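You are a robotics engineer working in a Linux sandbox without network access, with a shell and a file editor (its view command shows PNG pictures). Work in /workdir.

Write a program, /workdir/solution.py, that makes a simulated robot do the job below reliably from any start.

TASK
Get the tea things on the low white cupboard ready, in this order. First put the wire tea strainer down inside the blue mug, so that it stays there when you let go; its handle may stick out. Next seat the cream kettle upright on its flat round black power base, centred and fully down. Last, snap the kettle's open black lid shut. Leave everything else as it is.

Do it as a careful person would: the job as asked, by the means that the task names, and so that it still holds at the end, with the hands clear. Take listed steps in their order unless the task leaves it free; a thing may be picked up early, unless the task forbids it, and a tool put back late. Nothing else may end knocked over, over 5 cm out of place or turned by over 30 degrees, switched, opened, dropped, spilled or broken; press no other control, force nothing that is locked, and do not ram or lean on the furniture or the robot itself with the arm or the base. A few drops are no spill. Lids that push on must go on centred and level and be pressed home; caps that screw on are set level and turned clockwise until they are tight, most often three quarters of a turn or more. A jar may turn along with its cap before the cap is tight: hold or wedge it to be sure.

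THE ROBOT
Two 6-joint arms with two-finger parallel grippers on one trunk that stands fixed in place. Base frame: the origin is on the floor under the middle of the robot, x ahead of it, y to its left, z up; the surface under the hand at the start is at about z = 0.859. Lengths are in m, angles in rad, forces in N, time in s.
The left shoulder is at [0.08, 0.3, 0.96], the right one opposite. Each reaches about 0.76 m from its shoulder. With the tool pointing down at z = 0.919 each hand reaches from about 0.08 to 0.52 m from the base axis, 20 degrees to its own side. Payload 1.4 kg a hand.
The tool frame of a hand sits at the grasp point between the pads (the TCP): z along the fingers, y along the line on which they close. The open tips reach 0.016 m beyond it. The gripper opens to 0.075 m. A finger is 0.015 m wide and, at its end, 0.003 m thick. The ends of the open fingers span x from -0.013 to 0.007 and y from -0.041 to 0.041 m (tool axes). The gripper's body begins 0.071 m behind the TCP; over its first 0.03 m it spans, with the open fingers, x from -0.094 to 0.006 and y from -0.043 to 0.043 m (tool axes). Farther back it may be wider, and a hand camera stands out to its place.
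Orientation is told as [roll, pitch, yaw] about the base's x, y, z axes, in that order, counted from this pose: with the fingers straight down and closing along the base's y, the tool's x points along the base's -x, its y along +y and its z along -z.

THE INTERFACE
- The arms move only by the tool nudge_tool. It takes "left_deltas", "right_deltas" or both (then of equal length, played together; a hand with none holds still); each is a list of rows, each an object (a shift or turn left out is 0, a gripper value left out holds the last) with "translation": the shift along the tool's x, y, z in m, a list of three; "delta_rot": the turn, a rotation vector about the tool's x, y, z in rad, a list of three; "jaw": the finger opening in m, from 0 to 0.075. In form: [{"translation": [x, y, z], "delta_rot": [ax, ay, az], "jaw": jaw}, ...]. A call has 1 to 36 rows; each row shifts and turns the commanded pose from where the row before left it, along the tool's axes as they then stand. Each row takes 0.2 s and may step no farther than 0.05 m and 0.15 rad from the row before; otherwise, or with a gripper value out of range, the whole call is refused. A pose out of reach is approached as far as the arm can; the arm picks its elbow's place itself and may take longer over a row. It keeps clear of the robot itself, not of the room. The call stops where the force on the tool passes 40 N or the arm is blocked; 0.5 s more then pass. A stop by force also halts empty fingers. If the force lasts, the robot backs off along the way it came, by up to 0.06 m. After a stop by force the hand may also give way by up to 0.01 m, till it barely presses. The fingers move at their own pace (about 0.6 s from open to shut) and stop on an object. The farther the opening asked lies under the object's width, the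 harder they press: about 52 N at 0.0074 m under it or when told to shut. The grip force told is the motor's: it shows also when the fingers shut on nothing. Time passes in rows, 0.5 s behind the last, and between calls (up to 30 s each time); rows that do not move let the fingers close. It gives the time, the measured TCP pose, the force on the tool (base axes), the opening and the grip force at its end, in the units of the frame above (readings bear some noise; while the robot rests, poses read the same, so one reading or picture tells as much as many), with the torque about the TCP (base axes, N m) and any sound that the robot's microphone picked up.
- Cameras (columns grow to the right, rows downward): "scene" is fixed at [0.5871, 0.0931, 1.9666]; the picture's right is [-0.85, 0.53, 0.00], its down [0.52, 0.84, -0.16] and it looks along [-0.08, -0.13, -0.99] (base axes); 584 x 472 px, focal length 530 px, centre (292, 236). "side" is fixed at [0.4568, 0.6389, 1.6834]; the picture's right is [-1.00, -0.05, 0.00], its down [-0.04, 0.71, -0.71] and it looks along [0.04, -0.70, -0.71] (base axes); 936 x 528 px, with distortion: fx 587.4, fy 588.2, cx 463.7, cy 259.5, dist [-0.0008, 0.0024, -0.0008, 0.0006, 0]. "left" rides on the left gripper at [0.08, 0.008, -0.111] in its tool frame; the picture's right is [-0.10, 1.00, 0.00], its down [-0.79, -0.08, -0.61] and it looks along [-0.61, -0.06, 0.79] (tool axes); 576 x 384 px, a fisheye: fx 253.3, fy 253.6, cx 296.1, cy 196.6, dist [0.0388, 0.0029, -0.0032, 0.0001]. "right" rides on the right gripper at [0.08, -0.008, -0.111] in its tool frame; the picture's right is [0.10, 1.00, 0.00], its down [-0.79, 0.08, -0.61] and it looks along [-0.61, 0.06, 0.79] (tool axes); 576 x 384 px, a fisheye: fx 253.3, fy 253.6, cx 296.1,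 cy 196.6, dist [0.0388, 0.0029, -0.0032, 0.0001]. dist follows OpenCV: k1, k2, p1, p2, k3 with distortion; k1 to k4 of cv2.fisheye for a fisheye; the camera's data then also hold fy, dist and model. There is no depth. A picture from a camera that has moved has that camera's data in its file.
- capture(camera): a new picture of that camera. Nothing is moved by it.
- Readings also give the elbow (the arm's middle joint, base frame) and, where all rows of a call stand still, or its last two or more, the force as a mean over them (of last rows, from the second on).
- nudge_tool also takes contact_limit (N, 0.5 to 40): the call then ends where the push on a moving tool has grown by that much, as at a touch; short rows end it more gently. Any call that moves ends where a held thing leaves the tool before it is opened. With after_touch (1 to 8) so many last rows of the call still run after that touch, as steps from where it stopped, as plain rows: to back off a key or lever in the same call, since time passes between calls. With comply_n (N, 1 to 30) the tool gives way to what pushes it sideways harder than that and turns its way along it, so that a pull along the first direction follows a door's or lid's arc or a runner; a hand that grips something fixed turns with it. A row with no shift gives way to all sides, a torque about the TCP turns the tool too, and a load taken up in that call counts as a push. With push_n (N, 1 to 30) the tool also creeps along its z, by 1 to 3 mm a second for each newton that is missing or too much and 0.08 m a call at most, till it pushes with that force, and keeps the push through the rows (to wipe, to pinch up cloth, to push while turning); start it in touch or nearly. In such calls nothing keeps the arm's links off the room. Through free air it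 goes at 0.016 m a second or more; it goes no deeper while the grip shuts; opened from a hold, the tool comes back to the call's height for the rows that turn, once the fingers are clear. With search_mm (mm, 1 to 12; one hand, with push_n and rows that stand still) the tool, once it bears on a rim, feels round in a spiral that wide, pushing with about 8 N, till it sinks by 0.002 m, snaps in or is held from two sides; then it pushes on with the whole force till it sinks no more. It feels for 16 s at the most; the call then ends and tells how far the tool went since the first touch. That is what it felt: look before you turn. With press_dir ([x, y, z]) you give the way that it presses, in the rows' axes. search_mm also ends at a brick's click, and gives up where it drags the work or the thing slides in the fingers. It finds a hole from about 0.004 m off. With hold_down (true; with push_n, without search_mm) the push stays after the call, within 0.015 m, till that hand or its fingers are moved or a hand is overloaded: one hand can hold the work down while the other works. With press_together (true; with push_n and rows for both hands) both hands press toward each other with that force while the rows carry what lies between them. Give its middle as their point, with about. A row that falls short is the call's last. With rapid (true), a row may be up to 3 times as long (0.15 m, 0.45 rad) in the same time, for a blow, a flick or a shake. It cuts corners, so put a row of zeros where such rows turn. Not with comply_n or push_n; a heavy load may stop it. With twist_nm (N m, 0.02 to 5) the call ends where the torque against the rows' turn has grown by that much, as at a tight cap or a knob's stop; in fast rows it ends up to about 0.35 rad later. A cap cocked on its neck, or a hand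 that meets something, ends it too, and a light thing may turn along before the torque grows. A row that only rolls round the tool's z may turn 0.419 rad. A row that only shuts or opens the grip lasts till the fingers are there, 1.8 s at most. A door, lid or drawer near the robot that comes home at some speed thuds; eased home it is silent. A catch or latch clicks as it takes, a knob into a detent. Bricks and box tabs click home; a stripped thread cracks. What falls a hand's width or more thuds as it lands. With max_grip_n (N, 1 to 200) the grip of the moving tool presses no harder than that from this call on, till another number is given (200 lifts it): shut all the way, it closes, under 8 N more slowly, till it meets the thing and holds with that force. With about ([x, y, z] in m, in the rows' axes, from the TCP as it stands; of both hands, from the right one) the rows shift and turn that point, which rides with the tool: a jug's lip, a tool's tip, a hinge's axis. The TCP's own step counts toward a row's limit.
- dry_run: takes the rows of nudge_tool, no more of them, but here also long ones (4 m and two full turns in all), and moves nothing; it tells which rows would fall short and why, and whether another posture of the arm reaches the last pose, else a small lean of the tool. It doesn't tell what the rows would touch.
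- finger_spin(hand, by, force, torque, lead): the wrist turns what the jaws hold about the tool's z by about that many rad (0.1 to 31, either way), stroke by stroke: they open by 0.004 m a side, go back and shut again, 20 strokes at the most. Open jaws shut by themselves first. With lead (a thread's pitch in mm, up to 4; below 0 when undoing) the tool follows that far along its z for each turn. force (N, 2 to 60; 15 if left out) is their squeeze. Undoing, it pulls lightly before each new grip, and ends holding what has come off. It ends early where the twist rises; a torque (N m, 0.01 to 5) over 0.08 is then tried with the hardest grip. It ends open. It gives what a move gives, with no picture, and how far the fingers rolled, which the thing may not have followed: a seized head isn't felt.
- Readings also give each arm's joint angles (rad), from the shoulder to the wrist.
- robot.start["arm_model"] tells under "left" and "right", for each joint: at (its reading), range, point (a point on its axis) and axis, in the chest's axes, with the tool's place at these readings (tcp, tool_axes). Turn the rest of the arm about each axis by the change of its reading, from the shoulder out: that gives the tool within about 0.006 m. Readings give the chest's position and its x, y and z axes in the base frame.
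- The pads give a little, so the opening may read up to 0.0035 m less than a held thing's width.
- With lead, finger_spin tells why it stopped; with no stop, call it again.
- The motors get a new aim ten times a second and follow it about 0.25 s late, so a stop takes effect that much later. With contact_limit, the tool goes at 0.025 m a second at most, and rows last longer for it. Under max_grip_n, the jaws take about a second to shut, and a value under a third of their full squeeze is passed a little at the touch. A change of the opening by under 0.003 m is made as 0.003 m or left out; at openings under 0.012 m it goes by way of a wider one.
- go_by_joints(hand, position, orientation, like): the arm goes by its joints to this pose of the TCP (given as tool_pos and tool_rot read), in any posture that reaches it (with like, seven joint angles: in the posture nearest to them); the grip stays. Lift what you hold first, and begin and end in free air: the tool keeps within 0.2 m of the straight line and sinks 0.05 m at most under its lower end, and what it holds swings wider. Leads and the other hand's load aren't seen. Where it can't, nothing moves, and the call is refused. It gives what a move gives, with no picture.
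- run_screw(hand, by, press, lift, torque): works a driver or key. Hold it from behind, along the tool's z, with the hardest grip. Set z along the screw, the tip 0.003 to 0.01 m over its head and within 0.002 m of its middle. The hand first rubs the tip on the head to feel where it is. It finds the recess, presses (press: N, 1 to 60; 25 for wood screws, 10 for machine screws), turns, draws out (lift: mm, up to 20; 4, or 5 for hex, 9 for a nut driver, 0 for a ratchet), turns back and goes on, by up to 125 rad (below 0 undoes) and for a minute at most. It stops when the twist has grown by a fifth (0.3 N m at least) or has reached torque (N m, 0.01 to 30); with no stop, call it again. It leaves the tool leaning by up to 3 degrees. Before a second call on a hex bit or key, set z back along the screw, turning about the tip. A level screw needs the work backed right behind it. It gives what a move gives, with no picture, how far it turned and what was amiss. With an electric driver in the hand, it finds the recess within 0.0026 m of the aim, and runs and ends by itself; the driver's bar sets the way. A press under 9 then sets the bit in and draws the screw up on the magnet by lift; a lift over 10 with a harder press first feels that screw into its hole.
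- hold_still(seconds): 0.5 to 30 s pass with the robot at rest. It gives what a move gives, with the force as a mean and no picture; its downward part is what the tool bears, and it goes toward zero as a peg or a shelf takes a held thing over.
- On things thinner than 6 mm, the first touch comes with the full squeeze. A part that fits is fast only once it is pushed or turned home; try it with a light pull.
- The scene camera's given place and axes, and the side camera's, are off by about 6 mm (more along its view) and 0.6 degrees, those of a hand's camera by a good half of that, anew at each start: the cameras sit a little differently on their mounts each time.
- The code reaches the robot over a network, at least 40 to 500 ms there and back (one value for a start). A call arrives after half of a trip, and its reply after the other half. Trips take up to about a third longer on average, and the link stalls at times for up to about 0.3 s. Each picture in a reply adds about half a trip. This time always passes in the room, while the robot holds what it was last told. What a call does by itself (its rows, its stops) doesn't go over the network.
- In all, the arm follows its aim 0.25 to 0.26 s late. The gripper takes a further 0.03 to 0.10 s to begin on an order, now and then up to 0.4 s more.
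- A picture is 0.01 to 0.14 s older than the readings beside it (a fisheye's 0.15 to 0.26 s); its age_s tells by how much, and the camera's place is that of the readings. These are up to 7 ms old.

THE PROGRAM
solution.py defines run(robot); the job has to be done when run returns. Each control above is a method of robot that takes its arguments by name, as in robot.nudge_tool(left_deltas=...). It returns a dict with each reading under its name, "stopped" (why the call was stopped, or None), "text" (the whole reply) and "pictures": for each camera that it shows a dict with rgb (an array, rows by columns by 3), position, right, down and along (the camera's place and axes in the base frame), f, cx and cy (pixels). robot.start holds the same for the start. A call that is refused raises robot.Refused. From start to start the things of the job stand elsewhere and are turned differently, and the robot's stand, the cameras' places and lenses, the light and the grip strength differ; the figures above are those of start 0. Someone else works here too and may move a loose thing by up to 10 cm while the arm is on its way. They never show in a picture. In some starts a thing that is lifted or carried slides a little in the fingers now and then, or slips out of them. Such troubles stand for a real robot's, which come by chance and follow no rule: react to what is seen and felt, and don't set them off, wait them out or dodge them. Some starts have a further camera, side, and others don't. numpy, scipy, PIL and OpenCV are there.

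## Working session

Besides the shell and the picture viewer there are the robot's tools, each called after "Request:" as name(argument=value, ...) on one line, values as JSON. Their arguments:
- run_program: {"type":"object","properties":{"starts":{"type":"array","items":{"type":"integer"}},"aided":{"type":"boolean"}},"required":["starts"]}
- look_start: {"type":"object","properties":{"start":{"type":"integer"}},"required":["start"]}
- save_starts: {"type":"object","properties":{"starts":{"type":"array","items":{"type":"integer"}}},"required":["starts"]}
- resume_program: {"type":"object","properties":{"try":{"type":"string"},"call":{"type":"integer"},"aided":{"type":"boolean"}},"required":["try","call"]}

Start 0 reads:
t: 0.0
left_tool_pos: [0.398, 0.3027, 0.8852]
left_tool_rot: [0.005, -0.004, 0.0]
left_force: [0.1, 0.0, -0.7]
left_wrist_torque: [0.0, -0.02, -0.03]
left_gripper_width: 0.0751
left_grip_force: 0.0
left_joint angles: [-0.005, 0.466, 0.0, 1.627, 1.045, 1.576, -0.005]
left_elbow: [0.199, 0.3009, 1.1962]
right_tool_pos: [0.3978, -0.3, 0.8841]
right_tool_rot: [0.007, -0.002, 0.004]
right_force: [-0.1, 0.5, -0.5]
right_wrist_torque: [0.01, 0.02, 0.0]
right_gripper_width: 0.0751
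right_grip_force: 0.0
right_joint angles: [-0.003, 0.468, 0.0, 1.628, 1.042, 1.564, -0.005]
right_elbow: [0.199, -0.3, 1.1958]
chest position: [0.0001, -0.0001, 0.9599]
chest axes: [[1.0, 0.0, 0.0], [0.0, 1.0, 0.0], [0.0, 0.0, 1.0]]
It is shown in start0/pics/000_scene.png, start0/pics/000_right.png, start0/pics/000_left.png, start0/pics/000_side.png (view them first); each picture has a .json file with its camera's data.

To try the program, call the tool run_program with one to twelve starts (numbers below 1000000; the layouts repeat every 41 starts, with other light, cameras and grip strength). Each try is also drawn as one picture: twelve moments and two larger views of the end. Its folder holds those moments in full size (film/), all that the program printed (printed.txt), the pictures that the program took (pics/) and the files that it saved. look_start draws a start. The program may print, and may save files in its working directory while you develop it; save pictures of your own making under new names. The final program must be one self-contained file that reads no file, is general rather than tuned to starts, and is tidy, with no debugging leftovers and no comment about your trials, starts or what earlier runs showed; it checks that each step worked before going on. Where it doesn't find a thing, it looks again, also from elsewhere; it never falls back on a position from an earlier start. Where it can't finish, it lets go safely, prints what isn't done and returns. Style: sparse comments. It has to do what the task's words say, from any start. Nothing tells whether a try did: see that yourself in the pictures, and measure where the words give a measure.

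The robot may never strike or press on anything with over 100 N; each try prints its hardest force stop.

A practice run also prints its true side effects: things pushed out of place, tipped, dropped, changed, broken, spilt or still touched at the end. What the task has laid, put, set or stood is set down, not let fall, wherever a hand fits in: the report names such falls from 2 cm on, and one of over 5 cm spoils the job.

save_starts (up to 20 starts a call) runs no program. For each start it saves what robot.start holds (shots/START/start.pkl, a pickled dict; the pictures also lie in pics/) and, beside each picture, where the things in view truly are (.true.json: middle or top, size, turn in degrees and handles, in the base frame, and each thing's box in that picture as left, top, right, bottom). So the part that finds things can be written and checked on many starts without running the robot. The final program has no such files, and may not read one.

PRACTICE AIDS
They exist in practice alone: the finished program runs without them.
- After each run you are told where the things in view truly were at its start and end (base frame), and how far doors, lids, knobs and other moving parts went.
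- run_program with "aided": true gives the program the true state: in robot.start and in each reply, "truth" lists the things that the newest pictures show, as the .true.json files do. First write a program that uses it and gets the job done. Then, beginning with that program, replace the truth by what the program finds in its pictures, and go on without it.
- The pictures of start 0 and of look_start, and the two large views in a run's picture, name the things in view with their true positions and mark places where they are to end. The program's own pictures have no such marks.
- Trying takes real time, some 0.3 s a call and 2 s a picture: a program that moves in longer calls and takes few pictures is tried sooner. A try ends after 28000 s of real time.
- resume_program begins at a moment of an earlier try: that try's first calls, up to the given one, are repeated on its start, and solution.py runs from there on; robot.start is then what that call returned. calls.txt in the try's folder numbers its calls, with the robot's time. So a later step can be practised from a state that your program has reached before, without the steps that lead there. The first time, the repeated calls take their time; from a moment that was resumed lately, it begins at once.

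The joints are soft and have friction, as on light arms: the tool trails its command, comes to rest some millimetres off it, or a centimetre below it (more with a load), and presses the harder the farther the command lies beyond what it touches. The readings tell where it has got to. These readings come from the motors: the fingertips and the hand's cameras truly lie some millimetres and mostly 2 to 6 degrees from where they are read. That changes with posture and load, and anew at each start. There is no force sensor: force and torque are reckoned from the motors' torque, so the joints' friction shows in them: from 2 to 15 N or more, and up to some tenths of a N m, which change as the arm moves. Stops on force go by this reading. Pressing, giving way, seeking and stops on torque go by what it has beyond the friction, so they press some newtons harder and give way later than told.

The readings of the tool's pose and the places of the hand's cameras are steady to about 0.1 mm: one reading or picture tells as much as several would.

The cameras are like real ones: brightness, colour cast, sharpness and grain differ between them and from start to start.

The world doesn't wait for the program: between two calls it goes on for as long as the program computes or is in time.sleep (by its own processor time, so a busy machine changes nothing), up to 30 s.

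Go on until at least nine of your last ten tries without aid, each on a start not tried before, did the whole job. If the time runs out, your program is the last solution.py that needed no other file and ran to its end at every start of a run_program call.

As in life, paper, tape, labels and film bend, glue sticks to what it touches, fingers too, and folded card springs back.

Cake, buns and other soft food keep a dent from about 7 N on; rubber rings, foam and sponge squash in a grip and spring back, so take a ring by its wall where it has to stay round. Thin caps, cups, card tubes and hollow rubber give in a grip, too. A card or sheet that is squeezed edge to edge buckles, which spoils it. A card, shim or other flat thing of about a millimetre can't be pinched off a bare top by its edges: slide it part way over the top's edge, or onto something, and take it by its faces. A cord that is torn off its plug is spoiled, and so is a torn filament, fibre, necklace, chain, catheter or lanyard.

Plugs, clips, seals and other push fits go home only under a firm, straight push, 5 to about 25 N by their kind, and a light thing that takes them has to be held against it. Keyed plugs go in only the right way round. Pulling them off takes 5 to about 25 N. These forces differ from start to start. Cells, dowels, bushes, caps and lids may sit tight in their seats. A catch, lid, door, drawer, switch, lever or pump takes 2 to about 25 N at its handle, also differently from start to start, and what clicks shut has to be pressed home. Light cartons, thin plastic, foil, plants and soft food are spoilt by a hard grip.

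```bash
cd /workdir; ls -laR . | head -50; for f in start0/pics/*.json; do echo $f; cat $f; echo; done; nproc; free -g; python3 -c "import numpy, scipy, cv2, PIL; print(numpy.__version__, scipy.__version__, cv2.__version__, PIL.__version__)"; python3 --version; pip list 2>/dev/null
```

```text
.:
total 16
drwxr-xr-x  4 agent agent 4096 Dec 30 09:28 .
drwxr-xr-x 22 root  root  4096 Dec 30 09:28 ..
drwxr-xr-x  2 agent agent 4096 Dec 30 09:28 pics
drwxr-xr-x  3 agent agent 4096 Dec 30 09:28 start0

./pics:
total 8
drwxr-xr-x 2 agent agent 4096 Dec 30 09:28 .
drwxr-xr-x 4 agent agent 4096 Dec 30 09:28 ..

./start0:
total 12
drwxr-xr-x 3 agent agent 4096 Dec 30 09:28 .
drwxr-xr-x 4 agent agent 4096 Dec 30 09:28 ..
drwxr-xr-x 2 agent agent 4096 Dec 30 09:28 pics

./start0/pics:
total 1684
drwxr-xr-x 2 agent agent   4096 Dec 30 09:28 .
drwxr-xr-x 3 agent agent   4096 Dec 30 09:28 ..
-rw-r--r-- 1 agent agent    274 Jan  1  1970 000_left.json
-rw-r--r-- 1 agent agent 305285 Jan  1  1970 000_left.png
-rw-r--r-- 1 agent agent    273 Jan  1  1970 000_right.json
-rw-r--r-- 1 agent agent 253437 Jan  1  1970 000_right.png
-rw-r--r-- 1 agent agent    197 Jan  1  1970 000_scene.json
-rw-r--r-- 1 agent agent 396190 Jan  1  1970 000_scene.png
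-rw-r--r-- 1 agent agent    277 Jan  1  1970 000_side.json
-rw-r--r-- 1 agent agent 740087 Jan  1  1970 000_side.png
start0/pics/000_left.json
{"position": [0.3171, 0.3113, 0.9971], "right": [0.0985, 0.9951, 0.0062], "down": [0.7847, -0.0816, 0.6145], "along": [0.612, -0.0557, -0.7889], "f": 253.3, "cx": 296.1, "cy": 196.6, "fy": 253.6, "dist": [0.0388, 0.0029, -0.0032, 0.0001], "model": "fisheye", "age_s": 0.172}
start0/pics/000_right.json
{"position": [0.3162, -0.309, 0.9943], "right": [-0.0999, 0.995, 0.0077], "down": [0.7856, 0.0741, 0.6143], "along": [0.6106, 0.0674, -0.7891], "f": 253.3, "cx": 296.1, "cy": 196.6, "fy": 253.6, "dist": [0.0388, 0.0029, -0.0032, 0.0001], "model": "fisheye", "age_s": 0.247}
start0/pics/000_scene.json
{"position": [0.5871, 0.0931, 1.9666], "right": [-0.8503, 0.5262, 0.0], "down": [0.5196, 0.8397, -0.158], "along": [-0.0832, -0.1344, -0.9874], "f": 529.8, "cx": 292.0, "cy": 236.0, "age_s": 0.107}
start0/pics/000_side.json
{"position": [0.4568, 0.6389, 1.6834], "right": [-0.9987, -0.0517, 0.0], "down": [-0.0366, 0.7076, -0.7056], "along": [0.0365, -0.7047, -0.7086], "f": 587.4, "cx": 463.7, "cy": 259.5, "fy": 588.2, "dist": [-0.0008, 0.0024, -0.0008, 0.0006, 0], "model": "radial", "age_s": 0.07}
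2
               total        used        free      shared  buff/cache   available
Mem:               3           0           3           0           0           3
Swap:              0           0           0
2.3.5 1.16.1 4.12.0 12.3.0
Python 3.13.15
```

View /workdir/start0/pics/000_scene.png

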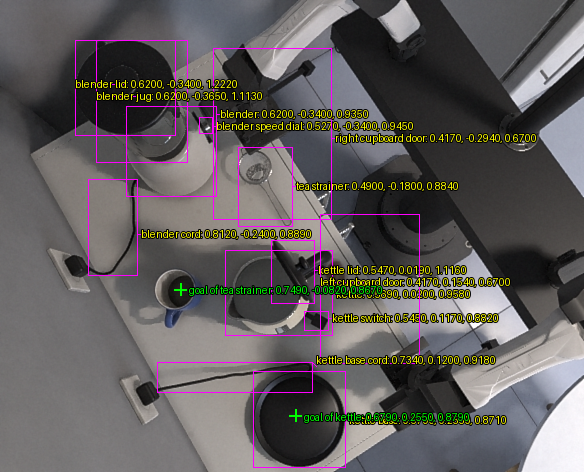

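View /workdir/start0/pics/000_side.png

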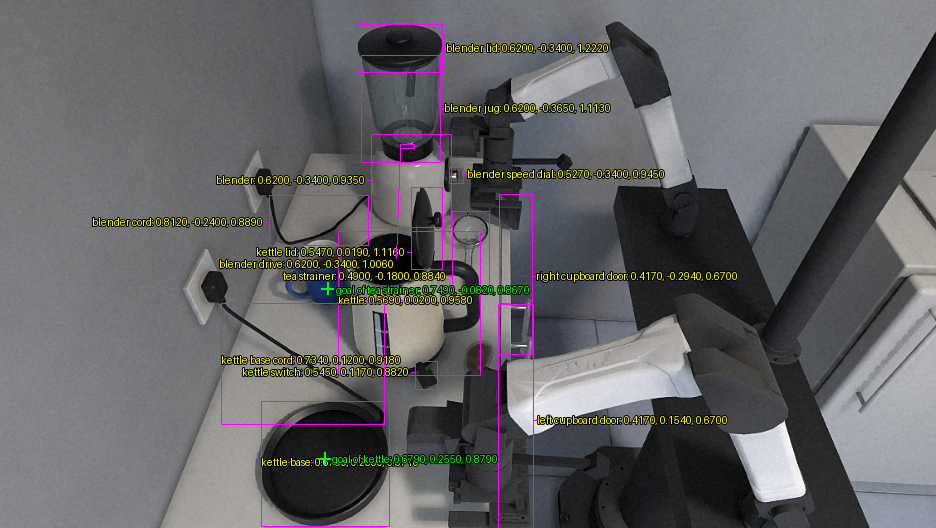

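View /workdir/start0/pics/000_left.png

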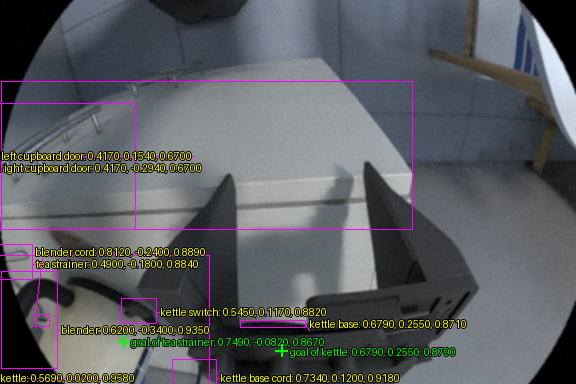

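View /workdir/start0/pics/000_right.png

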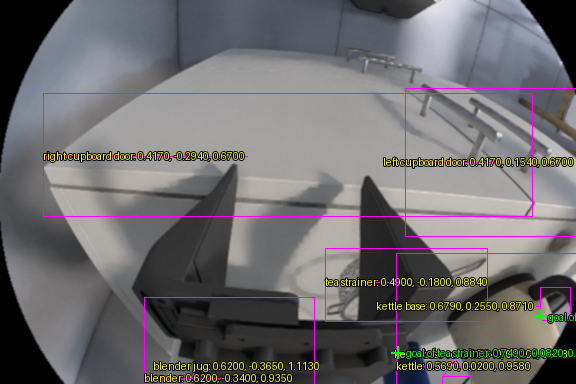

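Request:
save_starts(starts=[0,1,2,3,4,5,6,7,8,9,10,11,12,13,14,15,16,17,18,19])

```text
shots/0: start.pkl, pics/000_scene.true.json, pics/000_right.true.json, pics/000_left.true.json, pics/000_side.true.json
shots/1: start.pkl, pics/000_scene.true.json, pics/000_right.true.json, pics/000_left.true.json, pics/000_side.true.json
shots/2: start.pkl, pics/000_scene.true.json, pics/000_right.true.json, pics/000_left.true.json, pics/000_side.true.json
shots/3: start.pkl, pics/000_scene.true.json, pics/000_right.true.json, pics/000_left.true.json, pics/000_side.true.json
shots/4: start.pkl, pics/000_scene.true.json, pics/000_right.true.json, pics/000_left.true.json, pics/000_side.true.json
shots/5: start.pkl, pics/000_scene.true.json, pics/000_right.true.json, pics/000_left.true.json, pics/000_side.true.json
shots/6: start.pkl, pics/000_scene.true.json, pics/000_right.true.json, pics/000_left.true.json, pics/000_side.true.json
shots/7: start.pkl, pics/000_scene.true.json, pics/000_right.true.json, pics/000_left.true.json, pics/000_side.true.json
shots/8: start.pkl, pics/000_scene.true.json, pics/000_right.true.json, pics/000_left.true.json, pics/000_side.true.json
shots/9: start.pkl, pics/000_scene.true.json, pics/000_right.true.json, pics/000_left.true.json, pics/000_side.true.json
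shots/10: start.pkl, pics/000_scene.true.json, pics/000_right.true.json, pics/000_left.true.json, pics/000_side.true.json
shots/11: start.pkl, pics/000_scene.true.json, pics/000_right.true.json, pics/000_left.true.json
shots/12: start.pkl, pics/000_scene.true.json, pics/000_right.true.json, pics/000_left.true.json, pics/000_side.true.json
shots/13: start.pkl, pics/000_scene.true.json, pics/000_right.true.json, pics/000_left.true.json, pics/000_side.true.json
shots/14: start.pkl, pics/000_scene.true.json, pics/000_right.true.json, pics/000_left.true.json, pics/000_side.true.json
shots/15: start.pkl, pics/000_scene.true.json, pics/000_right.true.json, pics/000_left.true.json, pics/000_side.true.json
shots/16: start.pkl, pics/000_scene.true.json, pics/000_right.true.json, pics/000_left.true.json, pics/000_side.true.json
shots/17: start.pkl, pics/000_scene.true.json, pics/000_right.true.json, pics/000_left.true.json, pics/000_side.true.json
shots/18: start.pkl, pics/000_scene.true.json, pics/000_right.true.json, pics/000_left.true.json
shots/19: start.pkl, pics/000_scene.true.json, pics/000_right.true.json, pics/000_left.true.json, pics/000_side.true.json
```

```bash
cd /workdir; ls shots shots/0 shots/0/pics; python3 -m json.tool shots/0/pics/000_scene.true.json --compact; python3 -c "
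import pickle
s=pickle.load(open('shots/0/start.pkl','rb'))
for k,v in s.items():
    if k=='pictures':
        for c,p in v.items(): print(c,{a:(b if a!='rgb' else b.shape) for a,b in p.items()})
    else: print(k,repr(v))
"
```

```text
shots:
0
1
10
11
12
13
14
15
16
17
18
19
2
3
4
5
6
7
8
9

shots/0:
pics
start.pkl

shots/0/pics:
000_left.json
000_left.png
000_left.true.json
000_right.json
000_right.png
000_right.true.json
000_scene.json
000_scene.png
000_scene.true.json
000_side.json
000_side.png
000_side.true.json
{"time_s":0.0,"things":[{"name":"tea strainer","centre":[0.49,-0.18,0.884],"size":[0.184,0.065,0.047],"yaw":-90.0,"tilt":0,"foot_top_z":[0.86,0.907],"handles":[[0.49,-0.14,0.874]],"box":[238,147,292,226]},{"name":"mug","top":[0.749,-0.082,0.867],"size":[0.051,0.051],"yaw":44.0},{"name":"kettle","centre":[0.569,0.02,0.958],"size":[0.219,0.156,0.196],"yaw":-180.0,"tilt":0,"foot_top_z":[0.86,1.056],"handles":[[0.475,0.02,0.973]],"box":[225,250,332,335]},{"name":"kettle base","top":[0.679,0.255,0.877],"size":[0.02,0.02],"yaw":139.0},{"name":"kettle lid","centre":[0.547,0.019,1.116],"handles":[[0.526,0.02,1.136]],"moves":"turns","axis":[0.0,-1.0,0.0],"pivot":[0.538,0.02,1.059],"now":81.9,"shut_open":[0.0,82.0],"box":[271,240,314,303]},{"name":"blender speed dial","centre":[0.527,-0.34,0.945],"handles":[[0.528,-0.34,0.945]],"moves":"turns","axis":[1.0,0.0,-0.06],"pivot":[0.539,-0.34,0.944],"now":0.0,"shut_open":[0.0,120.0],"box":[199,117,212,133]},{"name":"right cupboard door","centre":[0.417,-0.294,0.67],"handles":[[0.37,-0.116,0.73]],"moves":"turns","axis":[0.0,0.0,1.0],"pivot":[0.408,-0.518,0.67],"now":0.0,"shut_open":[0.0,108.0],"box":[213,48,331,219]},{"name":"blender","centre":[0.62,-0.34,0.935],"size":[0.17,0.17,0.15],"yaw":-90.0,"tilt":0,"foot_top_z":[0.86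,1.01],"box":[126,106,216,196]},{"name":"kettle switch","centre":[0.545,0.117,0.882],"handles":[[0.542,0.121,0.886]],"moves":"turns","axis":[-0.87,-0.5,0.0],"pivot":[0.564,0.083,0.882],"now":-0.0,"shut_open":[0.0,14.0],"box":[304,311,328,330]},{"name":"blender drive","centre":[0.62,-0.34,1.006],"moves":"turns","axis":[0.0,0.0,1.0],"pivot":[0.62,-0.34,1.011],"now":0.0,"shut_open":[0.0,180.0]},{"name":"left cupboard door","centre":[0.417,0.154,0.67],"handles":[[0.37,-0.023,0.73]],"moves":"turns","axis":[0.0,0.0,-1.0],"pivot":[0.408,0.379,0.67],"now":0.0,"shut_open":[0.0,108.0],"box":[320,214,419,363]},{"name":"kettle base","centre":[0.679,0.255,0.871],"size":[0.179,0.179,0.023],"yaw":139.0,"tilt":0,"foot_top_z":[0.86,0.883],"box":[253,371,345,467]},{"name":"blender jug","centre":[0.62,-0.365,1.113],"size":[0.19,0.136,0.205],"yaw":-90.0,"tilt":0,"foot_top_z":[1.01,1.215],"handles":[[0.62,-0.448,1.137]],"box":[96,40,187,162]},{"name":"kettle base cord","centre":[0.734,0.12,0.918],"corners":[[0.867,0.062,0.983],[0.614,0.191,0.866],[0.607,0.18,0.87],[0.867,0.06,0.99]],"top_z":0.99,"box":[157,362,312,392]},{"name":"blender lid","centre":[0.62,-0.34,1.222],"size":[0.148,0.144,0.039],"yaw":-90.0,"tilt":0,"foot_top_z":[1.203,1.242],"handles":[[0.62,-0.34,1.236]],"box":[75,40,175,135]},{"name":"blender cord","centre":[0.812,-0.24,0.889],"corners":[[0.869,-0.197,0.926],[0.869,-0.196,0.904],[0.718,-0.34,0.88],[0.718,-0.34,0.88]],"top_z":0.99,"box":[88,179,137,275]}]}
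stopped None
text 't: 0.0\nleft_tool_pos: [0.398, 0.3027, 0.8852]\nleft_tool_rot: [0.005, -0.004, 0.0]\nleft_force: [0.1, 0.0, -0.7]\nleft_wrist_torque: [0.0, -0.02, -0.03]\nleft_gripper_width: 0.0751\nleft_grip_force: 0.0\nleft_joint angles: [-0.005, 0.466, 0.0, 1.627, 1.045, 1.576, -0.005]\nleft_elbow: [0.199, 0.3009, 1.1962]\nright_tool_pos: [0.3978, -0.3, 0.8841]\nright_tool_rot: [0.007, -0.002, 0.004]\nright_force: [-0.1, 0.5, -0.5]\nright_wrist_torque: [0.01, 0.02, 0.0]\nright_gripper_width: 0.0751\nright_grip_force: 0.0\nright_joint angles: [-0.003, 0.468, 0.0, 1.628, 1.042, 1.564, -0.005]\nright_elbow: [0.199, -0.3, 1.1958]\nchest position: [0.0001, -0.0001, 0.9599]\nchest axes: [[1.0, 0.0, 0.0], [0.0, 1.0, 0.0], [0.0, 0.0, 1.0]]'
t 0.0
left_tool_pos [0.398, 0.3027, 0.8852]
left_tool_rot [0.005, -0.004, 0.0]
left_force [0.1, 0.0, -0.7]
left_wrist_torque [0.0, -0.02, -0.03]
left_gripper_width 0.0751
left_grip_force 0.0
left_joint angles [-0.005, 0.466, 0.0, 1.627, 1.045, 1.576, -0.005]
left_elbow [0.199, 0.3009, 1.1962]
right_tool_pos [0.3978, -0.3, 0.8841]
right_tool_rot [0.007, -0.002, 0.004]
right_force [-0.1, 0.5, -0.5]
right_wrist_torque [0.01, 0.02, 0.0]
right_gripper_width 0.0751
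right_grip_force 0.0
right_joint angles [-0.003, 0.468, 0.0, 1.628, 1.042, 1.564, -0.005]
right_elbow [0.199, -0.3, 1.1958]
chest position [0.0001, -0.0001, 0.9599]
chest axes [[1.0, 0.0, 0.0], [0.0, 1.0, 0.0], [0.0, 0.0, 1.0]]
scene {'position': array([0.5871, 0.0931, 1.9666]), 'right': array([-0.8503,  0.5262,  0.    ]), 'down': array([ 0.5196,  0.8397, -0.158 ]), 'along': array([-0.0832, -0.1344, -0.9874]), 'f': 529.8, 'cx': 292.0, 'cy': 236.0, 'age_s': 0.107, 'rgb': (472, 584, 3)}
right {'position': array([ 0.3162, -0.309 ,  0.9943]), 'right': array([-0.0999,  0.995 ,  0.0077]), 'down': array([0.7856, 0.0741, 0.6143]), 'along': array([ 0.6106,  0.0674, -0.7891]), 'f': 253.3, 'cx': 296.1, 'cy': 196.6, 'fy': 253.6, 'dist': array([ 0.0388,  0.0029, -0.0032,  0.0001]), 'model': 'fisheye', 'age_s': 0.247, 'rgb': (384, 576, 3)}
left {'position': array([0.3171, 0.3113, 0.9971]), 'right': array([0.0985, 0.9951, 0.0062]), 'down': array([ 0.7847, -0.0816,  0.6145]), 'along': array([ 0.612 , -0.0557, -0.7889]), 'f': 253.3, 'cx': 296.1, 'cy': 196.6, 'fy': 253.6, 'dist': array([ 0.0388,  0.0029, -0.0032,  0.0001]), 'model': 'fisheye', 'age_s': 0.172, 'rgb': (384, 576, 3)}
side {'position': array([0.4568, 0.6389, 1.6834]), 'right': array([-0.9987, -0.0517,  0.    ]), 'down': array([-0.0366,  0.7076, -0.7056]), 'along': array([ 0.0365, -0.7047, -0.7086]), 'f': 587.4, 'cx': 463.7, 'cy': 259.5, 'fy': 588.2, 'dist': array([-0.0008,  0.0024, -0.0008,  0.0006,  0.    ]), 'model': 'radial', 'age_s': 0.07, 'rgb': (528, 936, 3)}
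arm_model {'left': {'at': [-0.00489, 0.46653, 0.0, 1.627, 1.04475, 1.57621, -0.00506], 'range': [[-2.58309, 3.01942], [-1.53589, 2.05949], [0.0, 0.0], [0.03491, 3.05433], [-1.53589, 1.53589], [0.03491, 3.10669], [-2.05949, 2.05949]], 'point': [[0.06, 0.3, -0.0409], [0.08, 0.3001, 0.0], [0.08, 0.3001, 0.0], [0.1987, 0.3007, 0.2358], [0.441, 0.3018, 0.1655], [0.4807, 0.3021, 0.0916], [0.4413, 0.302, 0.0562]], 'axis': [[0.0, 0.0, -1.0], [-0.0049, 1.0, 0.0], [0.0, 0.0, 0.0], [-0.0049, 1.0, 0.0], [-0.0049, 1.0, 0.0], [1.0, 0.0049, 0.0033], [-0.0033, -0.0053, 1.0]], 'slides': [False, False, False, False, False, False, False], 'tcp': [0.3978, 0.3028, -0.075], 'tool_axes': [[-1.0, 0.0002, -0.0033], [0.0002, 1.0, 0.0054], [0.0033, 0.0053, -1.0]]}, 'right': {'at': [-0.00279, 0.46845, 0.0, 1.62839, 1.04283, 1.56347, -0.00593], 'range': [[-2.58309, 3.01942], [-1.53589, 2.05949], [0.0, 0.0], [0.03491, 3.05433], [-1.53589, 1.53589], [0.03491, 3.10669], [-2.05949, 2.05949]], 'point': [[0.06, -0.3, -0.0409], [0.08, -0.3, 0.0], [0.08, -0.3, 0.0], [0.1992, -0.3004, 0.2356], [0.4412, -0.301, 0.1644], [0.4809, -0.3012, 0.0905], [0.4414, -0.3008, 0.0551]], 'axis': [[0.0, 0.0, 1.0], [0.0028, 1.0, 0.0], [0.0, 0.0, 0.0], [0.0028, 1.0, 0.0], [0.0028, 1.0, 0.0], [-1.0, 0.0028, -0.002], [0.002, 0.0074, -1.0]], 'slides': [False, False, False, False, False, False, False], 'tcp': [0.3977, -0.3, -0.0759], 'tool_axes': [[-1.0, -0.0031, -0.002], [-0.0031, 1.0, 0.0074], [0.002, 0.0074, -1.0]]}}
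```

Request:
save_starts(starts=[20,21,22,23,24,25,26,27,28,29,30,31,32,33,34,35,36,37,38,39])

```text
shots/20: start.pkl, pics/000_scene.true.json, pics/000_right.true.json, pics/000_left.true.json, pics/000_side.true.json
shots/21: start.pkl, pics/000_scene.true.json, pics/000_right.true.json, pics/000_left.true.json, pics/000_side.true.json
shots/22: start.pkl, pics/000_scene.true.json, pics/000_right.true.json, pics/000_left.true.json
shots/23: start.pkl, pics/000_scene.true.json, pics/000_right.true.json, pics/000_left.true.json, pics/000_side.true.json
shots/24: start.pkl, pics/000_scene.true.json, pics/000_right.true.json, pics/000_left.true.json, pics/000_side.true.json
shots/25: start.pkl, pics/000_scene.true.json, pics/000_right.true.json, pics/000_left.true.json, pics/000_side.true.json
shots/26: start.pkl, pics/000_scene.true.json, pics/000_right.true.json, pics/000_left.true.json, pics/000_side.true.json
shots/27: start.pkl, pics/000_scene.true.json, pics/000_right.true.json, pics/000_left.true.json, pics/000_side.true.json
shots/28: start.pkl, pics/000_scene.true.json, pics/000_right.true.json, pics/000_left.true.json
shots/29: start.pkl, pics/000_scene.true.json, pics/000_right.true.json, pics/000_left.true.json, pics/000_side.true.json
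shots/30: start.pkl, pics/000_scene.true.json, pics/000_right.true.json, pics/000_left.true.json, pics/000_side.true.json
shots/31: start.pkl, pics/000_scene.true.json, pics/000_right.true.json, pics/000_left.true.json, pics/000_side.true.json
shots/32: start.pkl, pics/000_scene.true.json, pics/000_right.true.json, pics/000_left.true.json, pics/000_side.true.json
shots/33: start.pkl, pics/000_scene.true.json, pics/000_right.true.json, pics/000_left.true.json, pics/000_side.true.json
shots/34: start.pkl, pics/000_scene.true.json, pics/000_right.true.json, pics/000_left.true.json, pics/000_side.true.json
shots/35: start.pkl, pics/000_scene.true.json, pics/000_right.true.json, pics/000_left.true.json, pics/000_side.true.json
shots/36: start.pkl, pics/000_scene.true.json, pics/000_right.true.json, pics/000_left.true.json, pics/000_side.true.json
shots/37: start.pkl, pics/000_scene.true.json, pics/000_right.true.json, pics/000_left.true.json
shots/38: start.pkl, pics/000_scene.true.json, pics/000_right.true.json, pics/000_left.true.json, pics/000_side.true.json
shots/39: start.pkl, pics/000_scene.true.json, pics/000_right.true.json, pics/000_left.true.json, pics/000_side.true.json
```

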